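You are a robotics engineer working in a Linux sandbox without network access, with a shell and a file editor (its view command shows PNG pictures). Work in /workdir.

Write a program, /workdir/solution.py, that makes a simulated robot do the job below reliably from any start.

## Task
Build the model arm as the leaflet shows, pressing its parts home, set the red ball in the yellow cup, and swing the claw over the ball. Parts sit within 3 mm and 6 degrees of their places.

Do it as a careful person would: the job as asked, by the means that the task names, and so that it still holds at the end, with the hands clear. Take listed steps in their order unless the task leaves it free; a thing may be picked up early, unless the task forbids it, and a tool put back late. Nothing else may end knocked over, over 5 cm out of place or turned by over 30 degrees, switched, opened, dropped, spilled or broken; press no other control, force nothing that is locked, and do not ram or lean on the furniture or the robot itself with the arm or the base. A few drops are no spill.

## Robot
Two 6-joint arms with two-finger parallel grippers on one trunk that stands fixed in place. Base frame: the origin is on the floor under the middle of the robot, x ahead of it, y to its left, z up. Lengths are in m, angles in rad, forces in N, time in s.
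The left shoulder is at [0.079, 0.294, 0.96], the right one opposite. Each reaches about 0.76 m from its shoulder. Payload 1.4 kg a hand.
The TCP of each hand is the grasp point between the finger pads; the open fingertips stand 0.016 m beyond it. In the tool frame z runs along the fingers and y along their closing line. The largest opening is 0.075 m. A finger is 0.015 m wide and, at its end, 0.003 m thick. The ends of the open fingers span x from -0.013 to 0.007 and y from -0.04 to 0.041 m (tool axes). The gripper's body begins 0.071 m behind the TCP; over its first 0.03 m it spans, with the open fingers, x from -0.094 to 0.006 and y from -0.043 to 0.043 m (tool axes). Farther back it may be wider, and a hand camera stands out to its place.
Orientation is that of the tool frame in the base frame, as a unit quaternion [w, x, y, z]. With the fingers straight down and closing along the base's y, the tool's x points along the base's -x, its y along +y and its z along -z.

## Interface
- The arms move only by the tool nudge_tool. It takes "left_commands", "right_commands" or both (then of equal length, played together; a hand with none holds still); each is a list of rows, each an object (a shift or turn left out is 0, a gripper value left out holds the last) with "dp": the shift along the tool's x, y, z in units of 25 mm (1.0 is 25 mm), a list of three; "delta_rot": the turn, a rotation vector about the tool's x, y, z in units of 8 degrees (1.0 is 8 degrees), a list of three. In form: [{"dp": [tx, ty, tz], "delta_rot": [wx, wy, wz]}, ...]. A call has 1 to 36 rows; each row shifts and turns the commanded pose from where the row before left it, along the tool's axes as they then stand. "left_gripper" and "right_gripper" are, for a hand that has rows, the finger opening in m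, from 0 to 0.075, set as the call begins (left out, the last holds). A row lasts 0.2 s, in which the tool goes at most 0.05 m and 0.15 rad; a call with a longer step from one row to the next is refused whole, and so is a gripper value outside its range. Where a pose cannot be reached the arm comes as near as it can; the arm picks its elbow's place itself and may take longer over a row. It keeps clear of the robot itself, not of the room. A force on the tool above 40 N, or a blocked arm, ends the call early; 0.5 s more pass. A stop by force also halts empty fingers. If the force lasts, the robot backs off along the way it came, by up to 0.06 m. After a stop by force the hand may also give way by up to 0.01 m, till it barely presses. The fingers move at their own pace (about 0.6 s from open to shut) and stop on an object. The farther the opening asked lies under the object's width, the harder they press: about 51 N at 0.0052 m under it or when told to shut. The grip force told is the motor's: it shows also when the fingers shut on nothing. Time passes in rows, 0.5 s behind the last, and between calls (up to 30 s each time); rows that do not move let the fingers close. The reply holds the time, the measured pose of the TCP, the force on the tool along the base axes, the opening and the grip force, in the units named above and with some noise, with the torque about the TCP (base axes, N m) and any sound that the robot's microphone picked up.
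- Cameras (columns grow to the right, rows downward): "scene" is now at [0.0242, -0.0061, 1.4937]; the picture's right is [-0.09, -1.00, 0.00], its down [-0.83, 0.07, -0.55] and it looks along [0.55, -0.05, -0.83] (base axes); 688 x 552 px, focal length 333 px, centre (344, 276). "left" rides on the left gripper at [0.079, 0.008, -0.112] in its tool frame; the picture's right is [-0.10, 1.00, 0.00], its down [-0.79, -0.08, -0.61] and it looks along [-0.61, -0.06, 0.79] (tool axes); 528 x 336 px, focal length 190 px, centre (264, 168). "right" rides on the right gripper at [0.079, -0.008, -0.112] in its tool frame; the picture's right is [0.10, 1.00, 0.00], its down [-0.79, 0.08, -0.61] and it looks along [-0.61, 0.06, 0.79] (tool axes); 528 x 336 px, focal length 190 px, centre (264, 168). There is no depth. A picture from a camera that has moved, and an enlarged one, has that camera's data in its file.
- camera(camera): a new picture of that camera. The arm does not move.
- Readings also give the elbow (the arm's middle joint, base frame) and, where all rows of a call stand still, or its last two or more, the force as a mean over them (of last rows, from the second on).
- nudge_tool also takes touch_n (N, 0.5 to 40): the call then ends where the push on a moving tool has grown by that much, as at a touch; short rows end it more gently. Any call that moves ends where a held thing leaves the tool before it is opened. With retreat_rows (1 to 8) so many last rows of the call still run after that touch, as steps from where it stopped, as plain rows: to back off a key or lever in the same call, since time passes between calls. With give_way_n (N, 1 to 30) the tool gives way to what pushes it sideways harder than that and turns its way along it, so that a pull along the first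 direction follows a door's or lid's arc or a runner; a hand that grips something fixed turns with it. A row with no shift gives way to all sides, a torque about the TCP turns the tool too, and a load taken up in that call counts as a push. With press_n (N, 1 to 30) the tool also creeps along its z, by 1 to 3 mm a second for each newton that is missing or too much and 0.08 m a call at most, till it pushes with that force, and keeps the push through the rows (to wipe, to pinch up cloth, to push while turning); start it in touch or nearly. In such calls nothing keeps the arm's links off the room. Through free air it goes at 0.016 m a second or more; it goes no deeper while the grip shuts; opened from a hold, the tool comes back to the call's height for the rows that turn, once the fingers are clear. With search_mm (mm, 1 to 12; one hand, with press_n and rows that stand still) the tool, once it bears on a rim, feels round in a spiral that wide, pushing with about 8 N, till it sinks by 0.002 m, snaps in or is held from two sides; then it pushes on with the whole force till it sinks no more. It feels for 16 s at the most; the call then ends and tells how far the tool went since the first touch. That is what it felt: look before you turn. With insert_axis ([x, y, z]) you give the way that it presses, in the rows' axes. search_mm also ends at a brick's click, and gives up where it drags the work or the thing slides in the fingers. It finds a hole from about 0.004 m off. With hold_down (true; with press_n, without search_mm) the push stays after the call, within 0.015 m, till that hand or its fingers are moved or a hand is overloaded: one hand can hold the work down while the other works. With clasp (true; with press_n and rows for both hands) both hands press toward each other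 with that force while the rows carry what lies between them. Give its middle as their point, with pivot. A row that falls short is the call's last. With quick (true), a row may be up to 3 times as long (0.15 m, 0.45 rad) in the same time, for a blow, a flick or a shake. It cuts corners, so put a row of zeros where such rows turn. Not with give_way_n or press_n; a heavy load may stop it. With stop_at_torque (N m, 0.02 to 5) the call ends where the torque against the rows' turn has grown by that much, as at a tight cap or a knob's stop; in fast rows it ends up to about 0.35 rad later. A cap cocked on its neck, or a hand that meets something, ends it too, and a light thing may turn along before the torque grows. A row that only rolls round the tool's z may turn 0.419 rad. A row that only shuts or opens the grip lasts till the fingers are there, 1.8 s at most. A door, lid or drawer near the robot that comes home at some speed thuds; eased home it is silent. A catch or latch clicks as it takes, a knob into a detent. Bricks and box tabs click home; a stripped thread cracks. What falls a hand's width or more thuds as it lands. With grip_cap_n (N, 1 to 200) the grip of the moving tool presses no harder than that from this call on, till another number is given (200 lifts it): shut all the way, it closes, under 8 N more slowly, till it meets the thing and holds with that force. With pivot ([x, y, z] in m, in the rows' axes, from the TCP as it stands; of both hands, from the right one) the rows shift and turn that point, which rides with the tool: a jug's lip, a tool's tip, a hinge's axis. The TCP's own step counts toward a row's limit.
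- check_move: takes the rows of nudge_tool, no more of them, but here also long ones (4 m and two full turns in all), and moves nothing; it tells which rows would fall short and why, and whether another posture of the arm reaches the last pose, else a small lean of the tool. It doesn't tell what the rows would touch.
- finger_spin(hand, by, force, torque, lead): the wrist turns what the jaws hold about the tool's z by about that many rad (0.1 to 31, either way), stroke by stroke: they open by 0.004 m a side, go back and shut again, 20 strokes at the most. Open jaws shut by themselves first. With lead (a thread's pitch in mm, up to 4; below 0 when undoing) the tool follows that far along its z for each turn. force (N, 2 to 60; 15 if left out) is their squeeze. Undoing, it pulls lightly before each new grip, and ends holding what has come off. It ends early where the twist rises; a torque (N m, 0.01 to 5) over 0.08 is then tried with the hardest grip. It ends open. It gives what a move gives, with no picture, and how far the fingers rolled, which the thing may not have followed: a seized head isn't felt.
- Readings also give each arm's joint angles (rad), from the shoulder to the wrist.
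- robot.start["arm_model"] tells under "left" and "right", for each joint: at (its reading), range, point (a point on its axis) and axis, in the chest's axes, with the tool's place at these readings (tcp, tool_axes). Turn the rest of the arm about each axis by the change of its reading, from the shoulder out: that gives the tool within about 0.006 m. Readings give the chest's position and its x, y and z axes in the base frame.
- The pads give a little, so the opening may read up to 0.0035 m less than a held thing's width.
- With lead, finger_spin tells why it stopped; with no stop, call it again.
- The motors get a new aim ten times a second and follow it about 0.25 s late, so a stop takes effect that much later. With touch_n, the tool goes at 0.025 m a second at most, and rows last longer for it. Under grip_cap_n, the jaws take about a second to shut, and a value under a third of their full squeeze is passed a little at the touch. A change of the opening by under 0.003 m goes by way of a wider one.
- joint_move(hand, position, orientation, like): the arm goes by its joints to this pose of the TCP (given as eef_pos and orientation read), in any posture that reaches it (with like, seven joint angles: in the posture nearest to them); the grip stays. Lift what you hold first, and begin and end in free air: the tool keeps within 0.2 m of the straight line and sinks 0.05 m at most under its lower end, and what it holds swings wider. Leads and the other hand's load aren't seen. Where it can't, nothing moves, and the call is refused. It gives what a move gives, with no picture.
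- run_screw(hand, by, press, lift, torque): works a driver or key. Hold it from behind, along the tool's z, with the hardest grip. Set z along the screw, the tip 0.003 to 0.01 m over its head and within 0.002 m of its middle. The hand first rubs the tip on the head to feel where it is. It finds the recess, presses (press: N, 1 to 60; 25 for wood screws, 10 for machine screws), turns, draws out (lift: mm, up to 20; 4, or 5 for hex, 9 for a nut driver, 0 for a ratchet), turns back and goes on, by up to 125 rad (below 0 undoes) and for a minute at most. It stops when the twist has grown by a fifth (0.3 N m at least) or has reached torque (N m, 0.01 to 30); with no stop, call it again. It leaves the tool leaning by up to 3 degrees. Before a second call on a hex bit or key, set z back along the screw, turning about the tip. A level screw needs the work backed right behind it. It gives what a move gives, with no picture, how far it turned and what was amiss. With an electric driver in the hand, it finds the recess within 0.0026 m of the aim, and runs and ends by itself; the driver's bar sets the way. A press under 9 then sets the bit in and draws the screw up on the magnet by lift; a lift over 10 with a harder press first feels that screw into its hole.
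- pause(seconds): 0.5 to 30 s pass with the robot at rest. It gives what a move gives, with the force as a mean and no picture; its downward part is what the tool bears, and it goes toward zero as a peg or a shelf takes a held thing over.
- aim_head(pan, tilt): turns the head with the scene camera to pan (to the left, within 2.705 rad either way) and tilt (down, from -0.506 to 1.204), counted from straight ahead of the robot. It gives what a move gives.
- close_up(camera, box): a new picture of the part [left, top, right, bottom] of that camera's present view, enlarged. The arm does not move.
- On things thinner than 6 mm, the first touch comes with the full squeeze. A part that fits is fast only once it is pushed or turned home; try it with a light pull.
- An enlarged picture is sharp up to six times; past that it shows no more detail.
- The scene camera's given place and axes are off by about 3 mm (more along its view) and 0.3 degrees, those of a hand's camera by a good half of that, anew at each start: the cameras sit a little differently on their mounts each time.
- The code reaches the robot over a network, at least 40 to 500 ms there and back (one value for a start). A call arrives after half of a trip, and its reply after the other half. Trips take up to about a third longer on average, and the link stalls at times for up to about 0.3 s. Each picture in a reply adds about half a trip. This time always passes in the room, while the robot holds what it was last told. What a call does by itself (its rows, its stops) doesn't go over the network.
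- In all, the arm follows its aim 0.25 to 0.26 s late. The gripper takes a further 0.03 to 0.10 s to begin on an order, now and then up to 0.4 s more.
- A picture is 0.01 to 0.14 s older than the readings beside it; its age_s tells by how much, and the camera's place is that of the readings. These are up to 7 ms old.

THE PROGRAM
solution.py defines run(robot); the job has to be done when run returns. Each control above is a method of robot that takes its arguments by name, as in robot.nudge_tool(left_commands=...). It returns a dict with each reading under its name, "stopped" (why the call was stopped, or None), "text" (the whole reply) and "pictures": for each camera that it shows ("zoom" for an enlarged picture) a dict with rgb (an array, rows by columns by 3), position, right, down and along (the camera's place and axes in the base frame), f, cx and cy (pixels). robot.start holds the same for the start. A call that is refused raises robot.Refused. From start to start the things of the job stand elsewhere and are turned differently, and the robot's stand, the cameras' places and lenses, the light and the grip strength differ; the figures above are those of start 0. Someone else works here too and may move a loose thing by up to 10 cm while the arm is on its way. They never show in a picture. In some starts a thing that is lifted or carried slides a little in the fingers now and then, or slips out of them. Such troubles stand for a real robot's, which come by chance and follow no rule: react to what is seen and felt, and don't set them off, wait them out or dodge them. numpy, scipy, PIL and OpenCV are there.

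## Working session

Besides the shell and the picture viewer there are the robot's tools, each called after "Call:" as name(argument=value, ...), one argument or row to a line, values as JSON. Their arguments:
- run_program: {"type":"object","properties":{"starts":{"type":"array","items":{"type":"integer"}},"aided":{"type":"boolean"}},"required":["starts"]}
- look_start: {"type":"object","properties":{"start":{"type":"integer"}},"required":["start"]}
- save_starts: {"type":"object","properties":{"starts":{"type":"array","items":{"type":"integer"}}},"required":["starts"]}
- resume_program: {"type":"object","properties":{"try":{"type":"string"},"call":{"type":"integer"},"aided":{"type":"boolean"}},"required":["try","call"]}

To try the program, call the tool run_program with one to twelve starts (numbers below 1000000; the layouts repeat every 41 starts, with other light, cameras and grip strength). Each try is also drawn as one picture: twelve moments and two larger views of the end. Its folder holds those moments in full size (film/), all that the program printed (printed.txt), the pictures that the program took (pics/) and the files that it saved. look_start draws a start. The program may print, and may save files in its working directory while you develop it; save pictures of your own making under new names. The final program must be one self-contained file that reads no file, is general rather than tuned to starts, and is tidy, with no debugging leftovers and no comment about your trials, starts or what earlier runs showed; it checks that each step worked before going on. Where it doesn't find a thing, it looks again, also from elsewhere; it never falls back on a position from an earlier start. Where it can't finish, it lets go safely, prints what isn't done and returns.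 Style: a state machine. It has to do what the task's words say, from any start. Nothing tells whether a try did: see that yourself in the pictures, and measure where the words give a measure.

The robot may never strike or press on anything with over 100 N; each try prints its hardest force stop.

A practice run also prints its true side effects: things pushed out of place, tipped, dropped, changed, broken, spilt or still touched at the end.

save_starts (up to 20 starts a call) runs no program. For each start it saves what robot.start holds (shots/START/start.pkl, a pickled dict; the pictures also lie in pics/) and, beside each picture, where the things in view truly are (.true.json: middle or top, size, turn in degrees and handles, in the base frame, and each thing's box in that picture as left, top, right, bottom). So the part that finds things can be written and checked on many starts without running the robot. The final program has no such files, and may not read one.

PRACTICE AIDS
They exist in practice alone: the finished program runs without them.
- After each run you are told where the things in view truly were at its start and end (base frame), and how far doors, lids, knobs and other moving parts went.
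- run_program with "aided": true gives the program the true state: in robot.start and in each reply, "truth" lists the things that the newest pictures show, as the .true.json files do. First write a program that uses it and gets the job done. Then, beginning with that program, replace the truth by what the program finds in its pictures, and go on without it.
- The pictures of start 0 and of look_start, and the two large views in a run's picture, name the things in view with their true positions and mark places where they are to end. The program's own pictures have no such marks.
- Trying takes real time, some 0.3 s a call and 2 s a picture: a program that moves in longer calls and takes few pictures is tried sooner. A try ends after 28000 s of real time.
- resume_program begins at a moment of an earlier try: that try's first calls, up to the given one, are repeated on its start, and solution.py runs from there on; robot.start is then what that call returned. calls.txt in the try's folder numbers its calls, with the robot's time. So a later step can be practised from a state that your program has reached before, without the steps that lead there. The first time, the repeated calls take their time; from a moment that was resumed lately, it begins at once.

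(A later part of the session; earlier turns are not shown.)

Call:
run_program(
  starts=[0,2,4,6,7,11,12,13,14,15,17,18],
)

```text
start 0: the program ran to its end; ended at 743 s after 418 calls; force stops 0; side effects: none; picture: runs/022_start0/film.png
truly, at the start (base frame, m): arm base middle [0.517, -0.199, 0.753], turned -85.0 degrees; counterweight middle [0.419, 0.149, 0.745], turned 146.0 degrees; claw jaw middle [0.602, 0.028, 0.779], turned -90.0 degrees; counterweight middle [0.474, 0.013, 0.75], turned -90.0 degrees; claw jaw middle [0.427, 0.033, 0.757], turned 38.0 degrees; red ball middle [0.512, -0.41, 0.766], turned -107.0 degrees; arm controller middle [0.575, 0.33, 0.761], turned -90.0 degrees; blue-hub motor middle [0.606, 0.242, 0.761], turned -90.0 degrees; ball cup middle [0.545, 0.155, 0.755], turned -90.0 degrees; orange-hub motor middle [0.554, 0.239, 0.766], turned -90.0 degrees; slanted strut middle [0.608, 0.147, 0.787], turned -90.0 degrees; boom middle [0.476, 0.252, 0.767], turned -90.0 degrees; green-hub motor middle [0.472, 0.087, 0.761], turned -90.0 degrees; turntable middle [0.514, -0.154, 0.766], turned to 0.0 degrees (shut 0.0, open 100.0); arm parts board middle [0.54, 0.18, 0.774], turned -90.0 degrees; arm leaflet middle [0.745, 0.068, 0.873], turned -90.0 degrees
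truly, at the end (base frame, m): arm base middle [0.517, -0.199, 0.753], turned -85.0 degrees; counterweight middle [0.491, -0.144, 0.897], turned 136.0 degrees; claw jaw middle [0.602, 0.028, 0.779], turned -90.0 degrees; counterweight middle [0.491, -0.144, 0.908], turned -117.0 degrees; claw jaw middle [0.432, 0.032, 0.754], turned -26.0 degrees; red ball middle [0.512, -0.41, 0.766], turned -107.0 degrees; arm controller middle [0.507, -0.081, 0.772], turned -85.0 degrees; blue-hub motor middle [0.469, -0.231, 0.772], turned -86.0 degrees; ball cup middle [0.526, -0.314, 0.766], turned -114.0 degrees; orange-hub motor middle [0.513, -0.154, 0.789], turned -30.0 degrees; slanted strut middle [0.521, -0.159, 0.843], turned -30.0 degrees; boom middle [0.571, -0.186, 0.897], turned -28.0 degrees; green-hub motor middle [0.553, -0.176, 0.907], turned -28.0 degrees; main keyboard first system key middle [0.443, -0.542, 0.757], slid to -0.0 (shut 0.0, open 0.004); main keyboard first control key middle [0.437, -0.519, 0.757], slid to -0.0 (shut 0.0, open 0.004); main keyboard first alt key middle [0.45, -0.565, 0.757], slid to -0.0 (shut 0.0, open 0.004)
truly, parts that move: turntable turns from 0 (shut) to 100 (open) degrees: 0 at the start, 0 to 0.4 on the way, 0.4 at the end; main keyboard first control key slides from 0 (shut) to 4 (open) mm: -0 at the start, -0 to -0 on the way, -0 at the end; main keyboard first shift key slides from 0 (shut) to 4 (open) mm: -0 at the start, -0 to -0 on the way, -0 at the end; main keyboard letter a key slides from 0 (shut) to 4 (open) mm: -0 at the start, -0 to -0 on the way, -0 at the end; main keyboard first system key slides from 0 (shut) to 4 (open) mm: -0 at the start, -0 to -0 on the way, -0 at the end; main keyboard first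 alt key slides from 0 (shut) to 4 (open) mm: -0 at the start, -0 to -0 on the way, -0 at the end; main keyboard escape key slides from 0 (shut) to 4 (open) mm: -0 at the start, -0 to -0 on the way, -0 at the end; main keyboard grave key slides from 0 (shut) to 4 (open) mm: -0 at the start, -0 to -0 on the way, -0 at the end
The cup is in place.
The blue motor is in place.
The controller is in place.
The orange motor is in place.
The strut is in place.
The boom is in place.
The lower counterweight is in place.
The upper counterweight is in place.
The green motor is in place.
Trouble: there is no way to bring the left jaw to its place.
Trouble: there is no way to bring the left jaw to its place.
Trouble: there is no way to bring the left jaw to its place.
Trouble: there is no way to bring the left jaw to its place.
Trouble: there is no way to bring the left jaw to its place.
Trouble: there is no way to bring the left jaw to its place.
Trouble: there is no way to bring the left jaw to its place.
Trouble: there is no way to bring the left jaw to its place.
Trouble: there is no way to bring the left jaw to its place.
Not done: left jaw, right jaw, ball, swinging the claw.
calls 418, time 641, cpu 212

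start 2: the program ran to its end; ended at 736 s after 244 calls; force stops 0; side effects: none; picture: runs/022_start2/film.png
truly, at the start (base frame, m): arm base middle [0.512, -0.297, 0.753], turned -92.0 degrees; counterweight middle [0.594, -0.024, 0.75], turned 47.0 degrees; claw jaw middle [0.602, -0.072, 0.779], turned -90.0 degrees; counterweight middle [0.419, -0.052, 0.745], turned 21.0 degrees; claw jaw middle [0.654, -0.324, 0.751], turned -170.0 degrees; red ball middle [0.593, -0.517, 0.766], turned -97.0 degrees; arm controller middle [0.575, 0.23, 0.761], turned -90.0 degrees; blue-hub motor middle [0.724, 0.21, 0.763], turned 178.0 degrees; ball cup middle [0.545, 0.055, 0.755], turned -90.0 degrees; orange-hub motor middle [0.54, 0.142, 0.766], turned -90.0 degrees; slanted strut middle [0.608, 0.047, 0.787], turned -90.0 degrees; boom middle [0.476, 0.152, 0.767], turned -90.0 degrees; green-hub motor middle [0.514, -0.015, 0.761], turned -131.0 degrees; turntable middle [0.514, -0.252, 0.766], turned to 0.0 degrees (shut 0.0, open 100.0); arm parts board middle [0.54, 0.08, 0.774], turned -90.0 degrees
truly, at the end (base frame, m): arm base middle [0.512, -0.297, 0.753], turned -92.0 degrees; counterweight middle [0.594, -0.024, 0.75], turned 47.0 degrees; claw jaw middle [0.602, -0.072, 0.779], turned -90.0 degrees; counterweight middle [0.419, -0.052, 0.745], turned 21.0 degrees; claw jaw middle [0.654, -0.324, 0.751], turned -170.0 degrees; red ball middle [0.593, -0.517, 0.766], turned -97.0 degrees; arm controller middle [0.575, 0.23, 0.761], turned -90.0 degrees; blue-hub motor middle [0.724, 0.21, 0.763], turned 178.0 degrees; ball cup middle [0.508, -0.412, 0.766], turned -122.0 degrees; orange-hub motor middle [0.54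, 0.142, 0.766], turned -90.0 degrees; slanted strut middle [0.608, 0.047, 0.787], turned -90.0 degrees; boom middle [0.476, 0.152, 0.767], turned -90.0 degrees; green-hub motor middle [0.514, -0.015, 0.761], turned -131.0 degrees; main keyboard first control key middle [0.437, -0.619, 0.757], slid to -0.0 (shut 0.0, open 0.004); main keyboard first system key middle [0.443, -0.642, 0.757], slid to -0.0 (shut 0.0, open 0.004); main keyboard first shift key middle [0.458, -0.623, 0.757], slid to -0.0 (shut 0.0, open 0.004)
truly, parts that move: turntable turns from 0 (shut) to 100 (open) degrees: 0 at the start, 0 to 0 on the way, 0 at the end; main keyboard first control key slides from 0 (shut) to 4 (open) mm: -0 at the start, -0 to -0 on the way, -0 at the end; main keyboard first system key slides from 0 (shut) to 4 (open) mm: -0 at the start, -0 to -0 on the way, -0 at the end; main keyboard first shift key slides from 0 (shut) to 4 (open) mm: -0 at the start, -0 to -0 on the way, -0 at the end; spare mouse second button slides from 0 (shut) to 1 (open) mm: -0 at the start, -0 to -0 on the way, -0 at the end; main keyboard grave key slides from 0 (shut) to 4 (open) mm: -0 at the start, -0 to -0 on the way, -0 at the end; main keyboard escape key slides from 0 (shut) to 4 (open) mm: -0 at the start, -0 to -0 on the way, -0 at the end; main keyboard tab key slides from 0 (shut) to 4 (open) mm: -0 at the start, -0 to -0 on the way, -0 at the end
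The cup is in place.
Trouble: the blue motor is not to be found.
Trouble: the blue motor is not to be found.
Trouble: the blue is not where it was seen.
Trouble: the blue motor is not to be found.
Trouble: there is no way to bring the blue motor to its place.
Trouble: there is no way to bring the blue motor to its place.
Trouble: there is no way to bring the blue motor to its place.
Trouble: there is no way to bring the blue motor to its place.
Trouble: there is no way to bring the blue motor to its place.
Not done: blue motor, controller, orange motor, strut, boom, lower counterweight, upper counterweight, green motor, left jaw, right jaw, ball, swinging the claw.
calls 244, time 712, cpu 673

start 4: the program ran to its end; ended at 1102 s after 609 calls; force stops 0; side effects: none; picture: runs/022_start4/film.png
truly, at the start (base frame, m): arm base middle [0.509, -0.244, 0.753], turned 89.0 degrees; counterweight middle [0.403, 0.084, 0.745], turned 144.0 degrees; claw jaw middle [0.602, -0.022, 0.779], turned -90.0 degrees; counterweight middle [0.474, -0.037, 0.75], turned -90.0 degrees; claw jaw middle [0.55, -0.022, 0.779], turned 90.0 degrees; red ball middle [0.563, -0.464, 0.766], turned -112.0 degrees; arm controller middle [0.575, 0.28, 0.761], turned -90.0 degrees; blue-hub motor middle [0.602, 0.213, 0.761], turned 26.0 degrees; ball cup middle [0.545, 0.105, 0.755], turned -90.0 degrees; orange-hub motor middle [0.54, 0.192, 0.766], turned -90.0 degrees; slanted strut middle [0.607, 0.087, 0.787], turned 105.0 degrees; boom middle [0.476, 0.202, 0.767], turned -90.0 degrees; green-hub motor middle [0.472, 0.037, 0.761], turned -90.0 degrees; turntable middle [0.509, -0.289, 0.766], turned to 0.0 degrees (shut 0.0, open 100.0); arm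 parts board middle [0.54, 0.13, 0.774], turned -90.0 degrees
truly, at the end (base frame, m): arm base middle [0.509, -0.244, 0.753], turned 89.0 degrees; counterweight middle [0.508, -0.314, 0.897], turned 55.0 degrees; claw jaw middle [0.536, -0.129, 0.873], turned -90.0 degrees; counterweight middle [0.508, -0.313, 0.908], turned 118.0 degrees; claw jaw middle [0.484, -0.129, 0.873], turned 90.0 degrees; red ball middle [0.511, -0.129, 0.797], turned -108.0 degrees; arm controller middle [0.508, -0.363, 0.772], turned 89.0 degrees; blue-hub motor middle [0.56, -0.217, 0.772], turned 90.0 degrees; ball cup middle [0.511, -0.129, 0.766], turned -121.0 degrees; orange-hub motor middle [0.509, -0.289, 0.789], turned 90.0 degrees; slanted strut middle [0.509, -0.281, 0.843], turned 90.0 degrees; boom middle [0.509, -0.223, 0.897], turned 90.0 degrees; green-hub motor middle [0.509, -0.244, 0.907], turned 90.0 degrees; main keyboard first control key middle [0.437, -0.569, 0.757], slid to -0.0 (shut 0.0, open 0.004); main keyboard first system key middle [0.443, -0.592, 0.757], slid to -0.0 (shut 0.0, open 0.004); main keyboard first alt key middle [0.45, -0.615, 0.757], slid to -0.0 (shut 0.0, open 0.004)
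truly, parts that move: turntable turns from 0 (shut) to 100 (open) degrees: 0 at the start, 0 to 54.8 on the way, 54.8 at the end; main keyboard first control key slides from 0 (shut) to 4 (open) mm: -0 at the start, -0 to -0 on the way, -0 at the end; main keyboard first system key slides from 0 (shut) to 4 (open) mm: -0 at the start, -0 to -0 on the way, -0 at the end; main keyboard first shift key slides from 0 (shut) to 4 (open) mm: -0 at the start, -0 to -0 on the way, -0 at the end; main keyboard first alt key slides from 0 (shut) to 4 (open) mm: -0 at the start, -0 to -0 on the way, -0 at the end; spare mouse second button slides from 0 (shut) to 1 (open) mm: -0 at the start, -0 to -0 on the way, -0 at the end; main keyboard escape key slides from 0 (shut) to 4 (open) mm: -0 at the start, -0 to -0 on the way, -0 at the end; main keyboard grave key slides from 0 (shut) to 4 (open) mm: -0 at the start, -0 to -0 on the way, -0 at the end
The cup is in place.
The blue motor is in place.
The controller is in place.
The orange motor is in place.
The strut is in place.
The boom is in place.
The lower counterweight is in place.
The upper counterweight is in place.
The green motor is in place.
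The left jaw is in place.
The right jaw is in place.
The ball is in place.
The model is built, and the claw stands 0.1 degrees off the cup.
calls 609, time 1098, cpu 150

start 6: the program ran to its end; ended at 1215 s after 649 calls; force stops 0; side effects: none; picture: runs/022_start6/film.png
truly, at the start (base frame, m): arm base middle [0.448, -0.3, 0.753], turned -92.0 degrees; counterweight middle [0.58, 0.215, 0.745], turned 24.0 degrees; claw jaw middle [0.556, -0.326, 0.751], turned -121.0 degrees; counterweight middle [0.43, -0.047, 0.75], turned 21.0 degrees; claw jaw middle [0.518, -0.086, 0.757], turned -167.0 degrees; red ball middle [0.423, -0.512, 0.766], turned -104.0 degrees; arm controller middle [0.459, 0.22, 0.761], turned -88.0 degrees; blue-hub motor middle [0.489, 0.078, 0.761], turned 92.0 degrees; ball cup middle [0.436, 0.044, 0.755], turned -88.0 degrees; orange-hub motor middle [0.427, 0.13, 0.766], turned -88.0 degrees; slanted strut middle [0.498, -0.01, 0.787], turned 116.0 degrees; boom middle [0.363, 0.138, 0.767], turned -88.0 degrees; green-hub motor middle [0.365, -0.027, 0.761], turned -88.0 degrees; turntable middle [0.45, -0.255, 0.766], turned to 0.0 degrees (shut 0.0, open 100.0); arm parts board middle [0.43, 0.068, 0.774], turned -88.0 degrees; arm leaflet middle [0.645, -0.032, 0.873], turned -90.0 degrees
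truly, at the end (base frame, m): arm base middle [0.448, -0.3, 0.753], turned -92.0 degrees; counterweight middle [0.431, -0.24, 0.908], turned 2.0 degrees; claw jaw middle [0.591, -0.334, 0.873], turned -38.0 degrees; counterweight middle [0.431, -0.24, 0.897], turned -82.0 degrees; claw jaw middle [0.522, -0.085, 0.757], turned -166.0 degrees; red ball middle [0.423, -0.512, 0.766], turned -104.0 degrees; arm controller middle [0.452, -0.181, 0.772], turned -92.0 degrees; blue-hub motor middle [0.397, -0.327, 0.772], turned -92.0 degrees; ball cup middle [0.445, -0.415, 0.766], turned 123.0 degrees; orange-hub motor middle [0.45, -0.255, 0.789], turned -39.0 degrees; slanted strut middle [0.456, -0.261, 0.843], turned -39.0 degrees; boom middle [0.501, -0.296, 0.897], turned -38.0 degrees; green-hub motor middle [0.485, -0.283, 0.907], turned -39.0 degrees; main keyboard first control key middle [0.337, -0.619, 0.757], slid to -0.0 (shut 0.0, open 0.004); main keyboard first system key middle [0.343, -0.642, 0.757], slid to -0.0 (shut 0.0, open 0.004); main keyboard first shift key middle [0.358, -0.623, 0.757], slid to -0.0 (shut 0.0, open 0.004)
truly, parts that move: turntable turns from 0 (shut) to 100 (open) degrees: 0 at the start, 0 to 1.9 on the way, 1.8 at the end; main keyboard caps lock key slides from 0 (shut) to 4 (open) mm: -0 at the start, -0 to -0 on the way, -0 at the end; main keyboard tab key slides from 0 (shut) to 4 (open) mm: -0 at the start, -0 to -0 on the way, -0 at the end; main keyboard letter q key slides from 0 (shut) to 4 (open) mm: -0 at the start, -0 to -0 on the way, -0 at the end; main keyboard first control key slides from 0 (shut) to 4 (open) mm: -0 at the start, -0 to -0 on the way, -0 at the end; main keyboard first system key slides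 from 0 (shut) to 4 (open) mm: -0 at the start, -0 to -0 on the way, -0 at the end; main keyboard first alt key slides from 0 (shut) to 4 (open) mm: -0 at the start, -0 to -0 on the way, -0 at the end; main keyboard grave key slides from 0 (shut) to 4 (open) mm: -0 at the start, -0 to -0 on the way, -0 at the end
The cup is in place.
The blue motor is in place.
The controller is in place.
The orange motor is in place.
The strut is in place.
Trouble: the right fingers shut to 16 mm on the jaw.
Trouble: the right fingers shut to 17 mm on the jaw.
The boom is in place.
The lower counterweight is in place.
The upper counterweight is in place.
The green motor is in place.
The left jaw is in place.
Trouble: there is no way to bring the right jaw to its place.
Trouble: the right fingers shut to 0 mm on the jaw.
Trouble: the right fingers shut to 0 mm on the jaw.
Trouble: there is no way to bring the right jaw to its place.
Trouble: there is no way to bring the right jaw to its place.
Trouble: there is no way to bring the right jaw to its place.
Trouble: there is no way to bring the right jaw to its place.
Trouble: the right fingers shut to 0 mm on the jaw.
Trouble: the right fingers shut to 0 mm on the jaw.
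Not done: right jaw, ball, swinging the claw.
calls 649, time 1214, cpu 325

start 7: the program ran to its end; ended at 688 s after 411 calls; force stops 0; side effects: none; picture: runs/022_start7/film.png
truly, at the start (base frame, m): arm base middle [0.435, -0.3, 0.753], turned -90.0 degrees; counterweight middle [0.44, -0.029, 0.75], turned -31.0 degrees; claw jaw middle [0.414, 0.053, 0.756], turned -113.0 degrees; counterweight middle [0.319, -0.357, 0.745], turned 6.0 degrees; claw jaw middle [0.576, -0.348, 0.751], turned -6.0 degrees; arm controller middle [0.466, 0.22, 0.761], turned -91.0 degrees; blue-hub motor middle [0.495, 0.132, 0.761], turned -91.0 degrees; ball cup middle [0.307, -0.02, 0.75], turned 12.0 degrees; orange-hub motor middle [0.429, 0.133, 0.766], turned -91.0 degrees; slanted strut middle [0.496, 0.037, 0.787], turned -91.0 degrees; boom middle [0.365, 0.144, 0.767], turned -91.0 degrees; green-hub motor middle [0.359, -0.021, 0.761], turned -91.0 degrees; turntable middle [0.435, -0.255, 0.766], turned to 0.0 degrees (shut 0.0, open 100.0); main keyboard grave key middle [0.409, -0.596, 0.757], slid to -0.0 (shut 0.0, open 0.004); main keyboard escape key middle [0.435, -0.589, 0.757], slid to -0.0 (shut 0.0, open 0.004); main keyboard tab key middle [0.392, -0.606, 0.757], slid to -0.0 (shut 0.0, open 0.004)
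truly, at the end (base frame, m): arm base middle [0.434, -0.3, 0.753], turned -90.0 degrees; counterweight middle [0.44, -0.029, 0.75], turned -31.0 degrees; claw jaw middle [0.414, 0.053, 0.756], turned -113.0 degrees; counterweight middle [0.319, -0.357, 0.745], turned 6.0 degrees; claw jaw middle [0.492, 0.076, 0.756], turned 4.0 degrees; red ball middle [0.581, -0.506, 0.766], turned -116.0 degrees; arm controller middle [0.434, -0.181, 0.772], turned -90.0 degrees; blue-hub motor middle [0.384, -0.328, 0.772], turned -90.0 degrees; ball cup middle [0.433, -0.415, 0.766], turned 0.0 degrees; orange-hub motor middle [0.434, -0.255, 0.789], turned -35.0 degrees; slanted strut middle [0.441, -0.26, 0.843], turned -35.0 degrees; boom middle [0.365, 0.144, 0.767], turned -91.0 degrees; green-hub motor middle [0.359, -0.021, 0.761], turned -91.0 degrees; main keyboard first control key middle [0.337, -0.619, 0.757], slid to -0.0 (shut 0.0, open 0.004); main keyboard first system key middle [0.343, -0.642, 0.757], slid to -0.0 (shut 0.0, open 0.004); main keyboard first shift key middle [0.358, -0.623, 0.757], slid to -0.0 (shut 0.0, open 0.004)
truly, parts that move: turntable turns from 0 (shut) to 100 (open) degrees: 0 at the start, 0 to 0 on the way, -0 at the end; main keyboard grave key slides from 0 (shut) to 4 (open) mm: -0 at the start, -0 to -0 on the way, -0 at the end; main keyboard escape key slides from 0 (shut) to 4 (open) mm: -0 at the start, -0 to -0 on the way, -0 at the end; main keyboard tab key slides from 0 (shut) to 4 (open) mm: -0 at the start, -0 to -0 on the way, -0 at the end; main keyboard first control key slides from 0 (shut) to 4 (open) mm: -0 at the start, -0 to -0 on the way, -0 at the end; main keyboard first system key slides from 0 (shut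) to 4 (open) mm: -0 at the start, -0 to -0 on the way, -0 at the end; main keyboard first shift key slides from 0 (shut) to 4 (open) mm: -0 at the start, -0 to -0 on the way, -0 at the end; main keyboard first alt key slides from 0 (shut) to 4 (open) mm: -0 at the start, -0 to -0 on the way, -0 at the end
The cup is in place.
The blue motor is in place.
The controller is in place.
The orange motor is in place.
Trouble: the right fingers shut to 26 mm on the strut.
The strut is in place.
Trouble: the right fingers shut to 16 mm on the jaw.
Trouble: there is no way to bring the boom to its place.
Trouble: there is no way to bring the boom to its place.
Trouble: there is no way to bring the boom to its place.
Trouble: there is no way to bring the boom to its place.
Trouble: there is no way to bring the boom to its place.
Trouble: there is no way to bring the boom to its place.
Trouble: there is no way to bring the boom to its place.
Trouble: there is no way to bring the boom to its place.
Not done: boom, lower counterweight, upper counterweight, green motor, left jaw, right jaw, ball, swinging the claw.
calls 411, time 611, cpu 220

start 11: the program ran to its end; ended at 650 s after 370 calls; force stops 0; side effects: none; picture: runs/022_start11/film.png
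truly, at the start (base frame, m): arm base middle [0.428, -0.194, 0.753], turned -87.0 degrees; counterweight middle [0.488, 0.074, 0.75], turned 176.0 degrees; claw jaw middle [0.575, -0.233, 0.751], turned -120.0 degrees; counterweight middle [0.374, 0.013, 0.75], turned -90.0 degrees; claw jaw middle [0.326, 0.078, 0.754], turned 0.0 degrees; red ball middle [0.395, -0.406, 0.766], turned -112.0 degrees; arm controller middle [0.475, 0.33, 0.761], turned -90.0 degrees; blue-hub motor middle [0.573, 0.349, 0.756], turned -143.0 degrees; ball cup middle [0.445, 0.155, 0.755], turned -90.0 degrees; orange-hub motor middle [0.44, 0.242, 0.766], turned -90.0 degrees; slanted strut middle [0.509, 0.008, 0.788], turned -119.0 degrees; boom middle [0.376, 0.252, 0.767], turned -90.0 degrees; green-hub motor middle [0.321, 0.174, 0.756], turned -91.0 degrees; arm parts board middle [0.44, 0.18, 0.774], turned -90.0 degrees; turntable middle [0.425, -0.149, 0.766], turned to 0.0 degrees (shut 0.0, open 100.0); arm leaflet middle [0.645, 0.068, 0.873], turned -90.0 degrees
truly, at the end (base frame, m): arm base middle [0.428, -0.194, 0.753], turned -87.0 degrees; counterweight middle [0.488, 0.074, 0.75], turned 176.0 degrees; claw jaw middle [0.414, 0.069, 0.756], turned -37.0 degrees; counterweight middle [0.404, -0.136, 0.897], turned -121.0 degrees; claw jaw middle [0.326, 0.078, 0.754], turned 0.0 degrees; red ball middle [0.395, -0.406, 0.766], turned -112.0 degrees; arm controller middle [0.42, -0.075, 0.772], turned -87.0 degrees; blue-hub motor middle [0.379, -0.225, 0.772], turned -88.0 degrees; ball cup middle [0.434, -0.309, 0.766], turned -138.0 degrees; orange-hub motor middle [0.425, -0.149, 0.789], turned -32.0 degrees; slanted strut middle [0.432, -0.154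, 0.843], turned -33.0 degrees; boom middle [0.48, -0.185, 0.897], turned -33.0 degrees; green-hub motor middle [0.321, 0.174, 0.756], turned -91.0 degrees; main keyboard first alt key middle [0.35, -0.565, 0.757], slid to -0.0 (shut 0.0, open 0.004); main keyboard first system key middle [0.343, -0.542, 0.757], slid to -0.0 (shut 0.0, open 0.004); main keyboard first control key middle [0.337, -0.519, 0.757], slid to -0.0 (shut 0.0, open 0.004)
truly, parts that move: turntable turns from 0 (shut) to 100 (open) degrees: 0 at the start, 0 to 1 on the way, 1 at the end; main keyboard first system key slides from 0 (shut) to 4 (open) mm: -0 at the start, -0 to -0 on the way, -0 at the end; main keyboard first alt key slides from 0 (shut) to 4 (open) mm: -0 at the start, -0 to -0 on the way, -0 at the end; main keyboard first control key slides from 0 (shut) to 4 (open) mm: -0 at the start, -0 to -0 on the way, -0 at the end; main keyboard escape key slides from 0 (shut) to 4 (open) mm: -0 at the start, -0 to -0 on the way, -0 at the end; main keyboard grave key slides from 0 (shut) to 4 (open) mm: -0 at the start, -0 to -0 on the way, -0 at the end; spare mouse second button slides from 0 (shut) to 1 (open) mm: -0 at the start, -0 to -0 on the way, -0 at the end
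The cup is in place.
The blue motor is in place.
The controller is in place.
The orange motor is in place.
The strut is in place.
The boom is in place.
The lower counterweight is in place.
Trouble: the left hand stays 10 mm short of the weight.
Trouble: the weight is not where it was seen.
Trouble: there is no way to bring the upper counterweight to its place.
Trouble: there is no way to bring the upper counterweight to its place.
Trouble: there is no way to bring the upper counterweight to its place.
Trouble: there is no way to bring the upper counterweight to its place.
Trouble: there is no way to bring the upper counterweight to its place.
Trouble: there is no way to bring the upper counterweight to its place.
Trouble: there is no way to bring the upper counterweight to its place.
Not done: upper counterweight, green motor, left jaw, right jaw, ball, swinging the claw.
calls 370, time 582, cpu 202

start 12: the program ran to its end; ended at 765 s after 451 calls; force stops 0; side effects: none; picture: runs/022_start12/film.png
truly, at the start (base frame, m): arm base middle [0.544, -0.209, 0.753], turned -88.0 degrees; counterweight middle [0.421, -0.021, 0.745], turned 165.0 degrees; claw jaw middle [0.695, -0.199, 0.751], turned 112.0 degrees; counterweight middle [0.419, -0.19, 0.745], turned 64.0 degrees; claw jaw middle [0.522, 0.042, 0.756], turned -147.0 degrees; red ball middle [0.551, -0.414, 0.766], turned -99.0 degrees; arm controller middle [0.575, 0.33, 0.761], turned -90.0 degrees; blue-hub motor middle [0.6, 0.272, 0.761], turned 6.0 degrees; ball cup middle [0.552, 0.159, 0.755], turned -40.0 degrees; orange-hub motor middle [0.54, 0.242, 0.766], turned -90.0 degrees; slanted strut middle [0.608, 0.147, 0.787], turned -90.0 degrees; boom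 middle [0.476, 0.252, 0.767], turned -90.0 degrees; green-hub motor middle [0.472, 0.087, 0.761], turned -90.0 degrees; main keyboard first control key middle [0.437, -0.519, 0.757], slid to -0.0 (shut 0.0, open 0.004); main keyboard first system key middle [0.443, -0.542, 0.757], slid to -0.0 (shut 0.0, open 0.004); main keyboard first shift key middle [0.458, -0.523, 0.757], slid to -0.0 (shut 0.0, open 0.004)
truly, at the end (base frame, m): arm base middle [0.544, -0.209, 0.753], turned -88.0 degrees; counterweight middle [0.521, -0.151, 0.908], turned 151.0 degrees; claw jaw middle [0.695, -0.199, 0.751], turned 112.0 degrees; counterweight middle [0.521, -0.151, 0.897], turned 69.0 degrees; claw jaw middle [0.522, 0.042, 0.756], turned -147.0 degrees; red ball middle [0.551, -0.414, 0.766], turned -99.0 degrees; arm controller middle [0.54, -0.09, 0.772], turned -89.0 degrees; blue-hub motor middle [0.494, -0.238, 0.772], turned -89.0 degrees; ball cup middle [0.547, -0.324, 0.766], turned -51.0 degrees; orange-hub motor middle [0.542, -0.164, 0.789], turned -33.0 degrees; slanted strut middle [0.55, -0.169, 0.843], turned -33.0 degrees; boom middle [0.598, -0.199, 0.897], turned -32.0 degrees; green-hub motor middle [0.58, -0.188, 0.907], turned -33.0 degrees; main keyboard first system key middle [0.443, -0.542, 0.757], slid to -0.0 (shut 0.0, open 0.004); main keyboard first control key middle [0.437, -0.519, 0.757], slid to -0.0 (shut 0.0, open 0.004); main keyboard first alt key middle [0.45, -0.565, 0.757], slid to -0.0 (shut 0.0, open 0.004)
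truly, parts that move: main keyboard first control key slides from 0 (shut) to 4 (open) mm: -0 at the start, -0 to -0 on the way, -0 at the end; main keyboard first system key slides from 0 (shut) to 4 (open) mm: -0 at the start, -0 to -0 on the way, -0 at the end; main keyboard first shift key slides from 0 (shut) to 4 (open) mm: -0 at the start, -0 to -0 on the way, -0 at the end; main keyboard first alt key slides from 0 (shut) to 4 (open) mm: -0 at the start, -0 to -0 on the way, -0 at the end; turntable turns from 0 (shut) to 100 (open) degrees: 0 at the start, 0 to 0.8 on the way, 0.5 at the end; main keyboard escape key slides from 0 (shut) to 4 (open) mm: -0 at the start, -0 to -0 on the way, -0 at the end; main keyboard grave key slides from 0 (shut) to 4 (open) mm: -0 at the start, -0 to -0 on the way, -0 at the end; spare mouse second button slides from 0 (shut) to 1 (open) mm: -0 at the start, -0 to -0 on the way, -0 at the end
The cup is in place.
The blue motor is in place.
The controller is in place.
The orange motor is in place.
The strut is in place.
The boom is in place.
The lower counterweight is in place.
The upper counterweight is in place.
The green motor is in place.
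Trouble: there is no way to bring the left jaw to its place.
Trouble: there is no way to bring the left jaw to its place.
Trouble: there is no way to bring the left jaw to its place.
Trouble: there is no way to bring the left jaw to its place.
Trouble: there is no way to bring the left jaw to its place.
Trouble: there is no way to bring the left jaw to its place.
Trouble: there is no way to bring the left jaw to its place.
Trouble: there is no way to bring the left jaw to its place.
Trouble: there is no way to bring the left jaw to its place.
Not done: left jaw, right jaw, ball, swinging the claw.
calls 451, time 680, cpu 177

start 13: the program ran to its end; ended at 1115 s after 693 calls; force stops 0; side effects: none; picture: runs/022_start13/film.png
truly, at the start (base frame, m): arm base middle [0.461, -0.144, 0.753], turned -88.0 degrees; counterweight middle [0.53, 0.124, 0.75], turned -103.0 degrees; claw jaw middle [0.552, 0.078, 0.779], turned -90.0 degrees; counterweight middle [0.424, 0.063, 0.75], turned -90.0 degrees; claw jaw middle [0.5, 0.078, 0.779], turned 90.0 degrees; red ball middle [0.542, -0.348, 0.766], turned -91.0 degrees; arm controller middle [0.525, 0.38, 0.761], turned -90.0 degrees; blue-hub motor middle [0.556, 0.292, 0.761], turned -90.0 degrees; ball cup middle [0.498, 0.182, 0.755], turned 39.0 degrees; orange-hub motor middle [0.49, 0.292, 0.766], turned -90.0 degrees; slanted strut middle [0.558, 0.197, 0.787], turned -90.0 degrees; boom middle [0.426, 0.302, 0.767], turned -90.0 degrees; green-hub motor middle [0.422, 0.137, 0.761], turned -90.0 degrees; turntable middle [0.459, -0.099, 0.766], turned to 0.0 degrees (shut 0.0, open 100.0); arm parts board middle [0.49, 0.23, 0.774], turned -90.0 degrees; arm leaflet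 middle [0.695, 0.118, 0.873], turned -90.0 degrees
truly, at the end (base frame, m): arm base middle [0.461, -0.145, 0.753], turned -88.0 degrees; counterweight middle [0.439, -0.086, 0.908], turned -28.0 degrees; claw jaw middle [0.606, -0.167, 0.873], turned -34.0 degrees; counterweight middle [0.438, -0.085, 0.897], turned -121.0 degrees; claw jaw middle [0.491, 0.071, 0.779], turned 88.0 degrees; red ball middle [0.542, -0.348, 0.766], turned -91.0 degrees; arm controller middle [0.457, -0.026, 0.772], turned -89.0 degrees; blue-hub motor middle [0.411, -0.174, 0.772], turned -89.0 degrees; ball cup middle [0.464, -0.259, 0.766], turned 11.0 degrees; orange-hub motor middle [0.459, -0.1, 0.789], turned -34.0 degrees; slanted strut middle [0.466, -0.104, 0.843], turned -34.0 degrees; boom middle [0.514, -0.136, 0.897], turned -34.0 degrees; green-hub motor middle [0.497, -0.125, 0.907], turned -34.0 degrees; main keyboard first alt key middle [0.4, -0.515, 0.757], slid to -0.0 (shut 0.0, open 0.004); main keyboard space key middle [0.419, -0.581, 0.757], slid to -0.0 (shut 0.0, open 0.004); main keyboard first system key middle [0.393, -0.492, 0.757], slid to -0.0 (shut 0.0, open 0.004)
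truly, parts that move: turntable turns from 0 (shut) to 100 (open) degrees: 0 at the start, 0 to 0.6 on the way, 0.5 at the end; main keyboard first alt key slides from 0 (shut) to 4 (open) mm: -0 at the start, -0 to -0 on the way, -0 at the end; main keyboard space key slides from 0 (shut) to 4 (open) mm: -0 at the start, -0 to -0 on the way, -0 at the end; main keyboard first system key slides from 0 (shut) to 4 (open) mm: -0 at the start, -0 to -0 on the way, -0 at the end; main keyboard escape key slides from 0 (shut) to 4 (open) mm: -0 at the start, -0 to -0 on the way, -0 at the end; main keyboard grave key slides from 0 (shut) to 4 (open) mm: -0 at the start, -0 to -0 on the way, -0 at the end; spare mouse second button slides from 0 (shut) to 1 (open) mm: -0 at the start, -0 to -0 on the way, -0 at the end
The cup is in place.
The blue motor is in place.
The controller is in place.
The orange motor is in place.
The strut is in place.
Trouble: the left arm was stopped: stopped in row 10 (left hand): the held thing left the tool; the commanded pose is now the measured one.
The boom is in place.
The lower counterweight is in place.
Trouble: the left hand stays 8 mm short of the weight.
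Trouble: the upper counterweight does not go home.
Trouble: the upper counterweight does not go home.
Trouble: the right hand stays 10 mm short of the weight.
Trouble: the right hand stays 10 mm short of the weight.
The upper counterweight is in place.
The green motor is in place.
The left jaw is in place.
Trouble: the jaw is not where it was seen.
Trouble: there is no way to bring the right jaw to its place.
Trouble: there is no way to bring the right jaw to its place.
Trouble: there is no way to bring the right jaw to its place.
Trouble: there is no way to bring the right jaw to its place.
Trouble: there is no way to bring the right jaw to its place.
Trouble: there is no way to bring the right jaw to its place.
Trouble: there is no way to bring the right jaw to its place.
Trouble: there is no way to bring the right jaw to its place.
Not done: right jaw, ball, swinging the claw.
calls 693, time 1024, cpu 277

start 14: the program ran to its end; ended at 1227 s after 640 calls; force stops 0; side effects: none; picture: runs/022_start14/film.png
truly, at the start (base frame, m): arm base middle [0.407, -0.272, 0.753], turned -90.0 degrees; counterweight middle [0.398, -0.035, 0.75], turned -8.0 degrees; claw jaw middle [0.505, -0.074, 0.754], turned 90.0 degrees; counterweight middle [0.313, -0.067, 0.745], turned -137.0 degrees; claw jaw middle [0.597, -0.292, 0.751], turned -46.0 degrees; red ball middle [0.579, -0.421, 0.766], turned -53.0 degrees; arm controller middle [0.493, 0.264, 0.761], turned -83.0 degrees; blue-hub motor middle [0.506, 0.192, 0.761], turned -90.0 degrees; ball cup middle [0.445, 0.105, 0.755], turned -90.0 degrees; orange-hub motor middle [0.44, 0.192, 0.766], turned -90.0 degrees; slanted strut middle [0.508, 0.097, 0.787], turned -90.0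 degrees; boom middle [0.376, 0.202, 0.767], turned -90.0 degrees; green-hub motor middle [0.409, 0.034, 0.761], turned 168.0 degrees; main keyboard first control key middle [0.337, -0.569, 0.757], slid to -0.0 (shut 0.0, open 0.004); main keyboard first shift key middle [0.358, -0.573, 0.757], slid to -0.0 (shut 0.0, open 0.004); main keyboard first system key middle [0.343, -0.592, 0.757], slid to -0.0 (shut 0.0, open 0.004)
truly, at the end (base frame, m): arm base middle [0.406, -0.271, 0.753], turned -90.0 degrees; counterweight middle [0.406, -0.202, 0.908], turned -134.0 degrees; claw jaw middle [0.381, -0.387, 0.873], turned 90.0 degrees; counterweight middle [0.406, -0.202, 0.897], turned 111.0 degrees; claw jaw middle [0.433, -0.386, 0.873], turned -90.0 degrees; red ball middle [0.407, -0.386, 0.797], turned -62.0 degrees; arm controller middle [0.406, -0.152, 0.772], turned -90.0 degrees; blue-hub motor middle [0.356, -0.3, 0.772], turned -90.0 degrees; ball cup middle [0.407, -0.386, 0.766], turned -119.0 degrees; orange-hub motor middle [0.406, -0.226, 0.789], turned -90.0 degrees; slanted strut middle [0.406, -0.235, 0.843], turned -90.0 degrees; boom middle [0.407, -0.293, 0.897], turned -90.0 degrees; green-hub motor middle [0.407, -0.272, 0.907], turned -89.0 degrees; main keyboard first control key middle [0.337, -0.569, 0.757], slid to -0.0 (shut 0.0, open 0.004); main keyboard first system key middle [0.343, -0.592, 0.757], slid to -0.0 (shut 0.0, open 0.004); main keyboard first alt key middle [0.35, -0.615, 0.757], slid to -0.0 (shut 0.0, open 0.004)
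truly, parts that move: main keyboard first control key slides from 0 (shut) to 4 (open) mm: -0 at the start, -0 to -0 on the way, -0 at the end; main keyboard first shift key slides from 0 (shut) to 4 (open) mm: -0 at the start, -0 to -0 on the way, -0 at the end; main keyboard first system key slides from 0 (shut) to 4 (open) mm: -0 at the start, -0 to -0 on the way, -0 at the end; main keyboard first alt key slides from 0 (shut) to 4 (open) mm: -0 at the start, -0 to -0 on the way, -0 at the end; turntable turns from 0 (shut) to 100 (open) degrees: 0 at the start, 0 to 55.6 on the way, 55.6 at the end; main keyboard escape key slides from 0 (shut) to 4 (open) mm: -0 at the start, -0 to -0 on the way, -0 at the end; main keyboard grave key slides from 0 (shut) to 4 (open) mm: -0 at the start, -0 to -0 on the way, -0 at the end; spare mouse second button slides from 0 (shut) to 1 (open) mm: -0 at the start, -0 to -0 on the way, -0 at the end
The cup is in place.
The blue motor is in place.
The controller is in place.
The orange motor is in place.
The strut is in place.
Trouble: the left camera does not show things where they were seen.
Trouble: the left camera does not show things where they were seen.
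The boom is in place.
The lower counterweight is in place.
The upper counterweight is in place.
The green motor is in place.
The left jaw is in place.
The right jaw is in place.
The ball is in place.
The model is built, and the claw stands 0.1 degrees off the cup.
calls 640, time 1223, cpu 215

start 15: the program ran to its end; ended at 755 s after 370 calls; force stops 0; side effects: arm jaw0 is still touched; picture: runs/022_start15/film.png
truly, at the start (base frame, m): arm base middle [0.433, -0.21, 0.753], turned -89.0 degrees; counterweight middle [0.318, -0.085, 0.745], turned 171.0 degrees; claw jaw middle [0.616, -0.258, 0.751], turned 17.0 degrees; counterweight middle [0.452, 0.086, 0.75], turned 93.0 degrees; claw jaw middle [0.475, -0.015, 0.757], turned -28.0 degrees; red ball middle [0.462, -0.416, 0.766], turned -86.0 degrees; arm controller middle [0.475, 0.33, 0.761], turned -90.0 degrees; blue-hub motor middle [0.506, 0.242, 0.761], turned -90.0 degrees; ball cup middle [0.386, 0.092, 0.755], turned 71.0 degrees; orange-hub motor middle [0.44, 0.242, 0.766], turned -90.0 degrees; slanted strut middle [0.506, 0.132, 0.787], turned 102.0 degrees; boom middle [0.376, 0.252, 0.767], turned -90.0 degrees; green-hub motor middle [0.319, 0.088, 0.756], turned 100.0 degrees; turntable middle [0.433, -0.165, 0.766], turned to 0.0 degrees (shut 0.0, open 100.0); arm parts board middle [0.44, 0.18, 0.774], turned -90.0 degrees; arm leaflet middle [0.645, 0.068, 0.873], turned -90.0 degrees
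truly, at the end (base frame, m): arm base middle [0.433, -0.21, 0.753], turned -89.0 degrees; counterweight middle [0.318, -0.085, 0.745], turned 171.0 degrees; claw jaw middle [0.194, -0.623, 0.962], turned 172.0 degrees; counterweight middle [0.452, 0.086, 0.75], turned 93.0 degrees; claw jaw middle [0.475, -0.015, 0.757], turned -28.0 degrees; red ball middle [0.462, -0.416, 0.766], turned -86.0 degrees; arm controller middle [0.432, -0.091, 0.772], turned -89.0 degrees; blue-hub motor middle [0.384, -0.239, 0.772], turned -89.0 degrees; ball cup middle [0.435, -0.325, 0.766], turned -98.0 degrees; orange-hub motor middle [0.433, -0.165, 0.789], turned -34.0 degrees; slanted strut middle [0.44, -0.17, 0.843], turned -34.0 degrees; boom middle [0.376, 0.252, 0.767], turned -90.0 degrees; green-hub motor middle [0.319, 0.088, 0.756], turned 100.0 degrees; main keyboard first alt key middle [0.35, -0.565, 0.757], slid to -0.0 (shut 0.0, open 0.004); main keyboard first system key middle [0.343, -0.542, 0.757], slid to -0.0 (shut 0.0, open 0.004); main keyboard first control key middle [0.337, -0.519, 0.757], slid to -0.0 (shut 0.0, open 0.004)
truly, parts that move: turntable turns from 0 (shut) to 100 (open) degrees: 0 at the start, 0 to 0.1 on the way, 0 at the end; main keyboard first control key slides from 0 (shut) to 4 (open) mm: -0 at the start, -0 to -0 on the way, -0 at the end; main keyboard first shift key slides from 0 (shut) to 4 (open) mm: -0 at the start, -0 to -0 on the way, -0 at the end; main keyboard letter a key slides from 0 (shut) to 4 (open) mm: -0 at the start, -0 to -0 on the way, -0 at the end; main keyboard first alt key slides from 0 (shut) to 4 (open) mm: -0 at the start, -0 to -0 on the way, -0 at the end; main keyboard first system key slides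 from 0 (shut) to 4 (open) mm: -0 at the start, -0 to -0 on the way, -0 at the end; main keyboard escape key slides from 0 (shut) to 4 (open) mm: -0 at the start, -0 to -0 on the way, -0 at the end; main keyboard grave key slides from 0 (shut) to 4 (open) mm: -0 at the start, -0 to -0 on the way, -0 at the end
The cup is in place.
The blue motor is in place.
The controller is in place.
The orange motor is in place.
The strut is in place.
Trouble: the jaw does not show in the right hand.
Trouble: the jaw does not show in the right hand.
Trouble: the jaw does not show in the right hand.
Trouble: the jaw does not show in the right hand.
Trouble: the jaw does not show in the right hand.
Trouble: the jaw does not show in the right hand.
Trouble: the jaw does not show in the right hand.
Trouble: the jaw does not show in the right hand.
Trouble: the jaw does not show in the right hand.
Not done: boom, lower counterweight, upper counterweight, green motor, left jaw, right jaw, ball, swinging the claw.
calls 370, time 754, cpu 222

start 17: the program ran to its end; ended at 785 s after 490 calls; force stops 0; side effects: none; picture: runs/022_start17/film.png
truly, at the start (base frame, m): arm base middle [0.479, -0.255, 0.753], turned -91.0 degrees; counterweight middle [0.478, 0.038, 0.75], turned -89.0 degrees; claw jaw middle [0.54, -0.022, 0.779], turned -89.0 degrees; counterweight middle [0.365, -0.215, 0.745], turned -98.0 degrees; claw jaw middle [0.488, -0.023, 0.779], turned 91.0 degrees; red ball middle [0.449, -0.457, 0.766], turned -103.0 degrees; arm controller middle [0.51, 0.28, 0.761], turned -89.0 degrees; blue-hub motor middle [0.542, 0.192, 0.761], turned -89.0 degrees; ball cup middle [0.482, 0.104, 0.755], turned -89.0 degrees; orange-hub motor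 middle [0.476, 0.191, 0.766], turned -89.0 degrees; slanted strut middle [0.545, 0.097, 0.787], turned -89.0 degrees; boom middle [0.412, 0.201, 0.767], turned -89.0 degrees; green-hub motor middle [0.434, 0.002, 0.761], turned 89.0 degrees; turntable middle [0.48, -0.21, 0.766], turned to 0.0 degrees (shut 0.0, open 100.0); main keyboard grave key middle [0.459, -0.546, 0.757], slid to -0.0 (shut 0.0, open 0.004); main keyboard escape key middle [0.485, -0.539, 0.757], slid to -0.0 (shut 0.0, open 0.004)
truly, at the end (base frame, m): arm base middle [0.479, -0.255, 0.753], turned -91.0 degrees; counterweight middle [0.481, -0.185, 0.908], turned -140.0 degrees; claw jaw middle [0.502, -0.37, 0.873], turned -91.0 degrees; counterweight middle [0.481, -0.185, 0.897], turned -153.0 degrees; claw jaw middle [0.45, -0.369, 0.873], turned 89.0 degrees; red ball middle [0.477, -0.37, 0.797], turned -118.0 degrees; arm controller middle [0.482, -0.136, 0.772], turned -92.0 degrees; blue-hub motor middle [0.429, -0.282, 0.772], turned -91.0 degrees; ball cup middle [0.477, -0.37, 0.766], turned -123.0 degrees; orange-hub motor middle [0.48, -0.21, 0.789], turned -91.0 degrees; slanted strut middle [0.48, -0.218, 0.843], turned -91.0 degrees; boom middle [0.479, -0.276, 0.897], turned -91.0 degrees; green-hub motor middle [0.479, -0.255, 0.907], turned -92.0 degrees; main keyboard first control key middle [0.387, -0.569, 0.757], slid to -0.0 (shut 0.0, open 0.004); main keyboard first system key middle [0.393, -0.592, 0.757], slid to -0.0 (shut 0.0, open 0.004); main keyboard first alt key middle [0.4, -0.615, 0.757], slid to -0.0 (shut 0.0, open 0.004)
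truly, parts that move: turntable turns from 0 (shut) to 100 (open) degrees: 0 at the start, 0 to 55.5 on the way, 55.5 at the end; main keyboard grave key slides from 0 (shut) to 4 (open) mm: -0 at the start, -0 to -0 on the way, -0 at the end; main keyboard escape key slides from 0 (shut) to 4 (open) mm: -0 at the start, -0 to -0 on the way, -0 at the end; main keyboard first control key slides from 0 (shut) to 4 (open) mm: -0 at the start, -0 to -0 on the way, -0 at the end; main keyboard first system key slides from 0 (shut) to 4 (open) mm: -0 at the start, -0 to -0 on the way, -0 at the end; main keyboard first alt key slides from 0 (shut) to 4 (open) mm: -0 at the start, -0 to -0 on the way, -0 at the end; spare mouse second button slides from 0 (shut) to 1 (open) mm: -0 at the start, -0 to -0 on the way, -0 at the end; spare monitor volume knob turns from 0 (shut) to 240 (open) degrees: 0 at the start, 0 to 0 on the way, 0 at the end
The cup is in place.
The blue motor is in place.
The controller is in place.
The orange motor is in place.
The strut is in place.
The boom is in place.
The lower counterweight is in place.
The upper counterweight is in place.
The green motor is in place.
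The left jaw is in place.
The right jaw is in place.
The ball is in place.
The model is built, and the claw stands 0.4 degrees off the cup.
calls 490, time 783, cpu 129

start 18: the program ran to its end; ended at 1118 s after 589 calls; force stops 0; side effects: none; picture: runs/022_start18/film.png
truly, at the start (base frame, m): arm base middle [0.535, -0.24, 0.753], turned -88.0 degrees; counterweight middle [0.695, -0.299, 0.745], turned 113.0 degrees; claw jaw middle [0.489, -0.014, 0.756], turned -78.0 degrees; counterweight middle [0.408, 0.05, 0.745], turned -36.0 degrees; claw jaw middle [0.55, -0.022, 0.779], turned 90.0 degrees; red ball middle [0.538, -0.458, 0.766], turned -78.0 degrees; arm controller middle [0.575, 0.28, 0.761], turned -90.0 degrees; blue-hub motor middle [0.591, 0.21, 0.761], turned 80.0 degrees; ball cup middle [0.545, 0.105, 0.755], turned -90.0 degrees; orange-hub motor middle [0.526, 0.187, 0.766], turned -90.0 degrees; slanted strut middle [0.604, 0.094, 0.787], turned 99.0 degrees; boom middle [0.476, 0.202, 0.767], turned -90.0 degrees; green-hub motor middle [0.412, 0.146, 0.756], turned 86.0 degrees; turntable middle [0.533, -0.195, 0.766], turned to 0.0 degrees (shut 0.0, open 100.0); arm parts board middle [0.54, 0.13, 0.774], turned -90.0 degrees
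truly, at the end (base frame, m): arm base middle [0.535, -0.24, 0.753], turned -88.0 degrees; counterweight middle [0.511, -0.182, 0.908], turned 143.0 degrees; claw jaw middle [0.532, 0.04, 0.769], turned -40.0 degrees; counterweight middle [0.512, -0.182, 0.897], turned -65.0 degrees; claw jaw middle [0.551, -0.022, 0.779], turned 90.0 degrees; red ball middle [0.538, -0.458, 0.766], turned -78.0 degrees; arm controller middle [0.53, -0.121, 0.772], turned -88.0 degrees; blue-hub motor middle [0.486, -0.27, 0.772], turned -88.0 degrees; ball cup middle [0.539, -0.355, 0.766], turned -137.0 degrees; orange-hub motor middle [0.533, -0.195, 0.789], turned -33.0 degrees; slanted strut middle [0.54, -0.2, 0.843], turned -33.0 degrees; boom middle [0.589, -0.231, 0.897], turned -32.0 degrees; green-hub motor middle [0.571, -0.22, 0.907], turned -32.0 degrees; main keyboard first control key middle [0.437, -0.569, 0.757], slid to -0.0 (shut 0.0, open 0.004); main keyboard first system key middle [0.443, -0.592, 0.757], slid to -0.0 (shut 0.0, open 0.004); main keyboard first alt key middle [0.45, -0.615, 0.757], slid to -0.0 (shut 0.0, open 0.004)
truly, parts that move: turntable turns from 0 (shut) to 100 (open) degrees: 0 at the start, 0 to 0.2 on the way, 0 at the end; main keyboard first control key slides from 0 (shut) to 4 (open) mm: -0 at the start, -0 to -0 on the way, -0 at the end; main keyboard first system key slides from 0 (shut) to 4 (open) mm: -0 at the start, -0 to -0 on the way, -0 at the end; main keyboard first alt key slides from 0 (shut) to 4 (open) mm: -0 at the start, -0 to -0 on the way, -0 at the end; main keyboard escape key slides from 0 (shut) to 4 (open) mm: -0 at the start, -0 to -0 on the way, -0 at the end; main keyboard grave key slides from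 0 (shut) to 4 (open) mm: -0 at the start, -0 to -0 on the way, -0 at the end; spare mouse second button slides from 0 (shut) to 1 (open) mm: -0 at the start, -0 to -0 on the way, -0 at the end; spare mouse wheel turns from 0 (shut) to 360 (open) degrees: -0 at the start, -0 to -0 on the way, -0 at the end
The cup is in place.
The blue motor is in place.
The controller is in place.
The orange motor is in place.
The strut is in place.
Trouble: the right camera does not show things where they were seen.
The boom is in place.
The lower counterweight is in place.
The upper counterweight is in place.
The green motor is in place.
Trouble: the right camera does not show things where they were seen.
Trouble: the right camera does not show things where they were seen.
Trouble: the right camera does not show things where they were seen.
Trouble: the right camera does not show things where they were seen.
Trouble: the right camera does not show things where they were seen.
Trouble: the boom does not show where it was.
Trouble: the right camera does not show things where they were seen.
Trouble: the right camera does not show things where they were seen.
Trouble: the boom does not show where it was.
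Not done: left jaw, right jaw, ball, swinging the claw.
calls 589, time 1118, cpu 247
```

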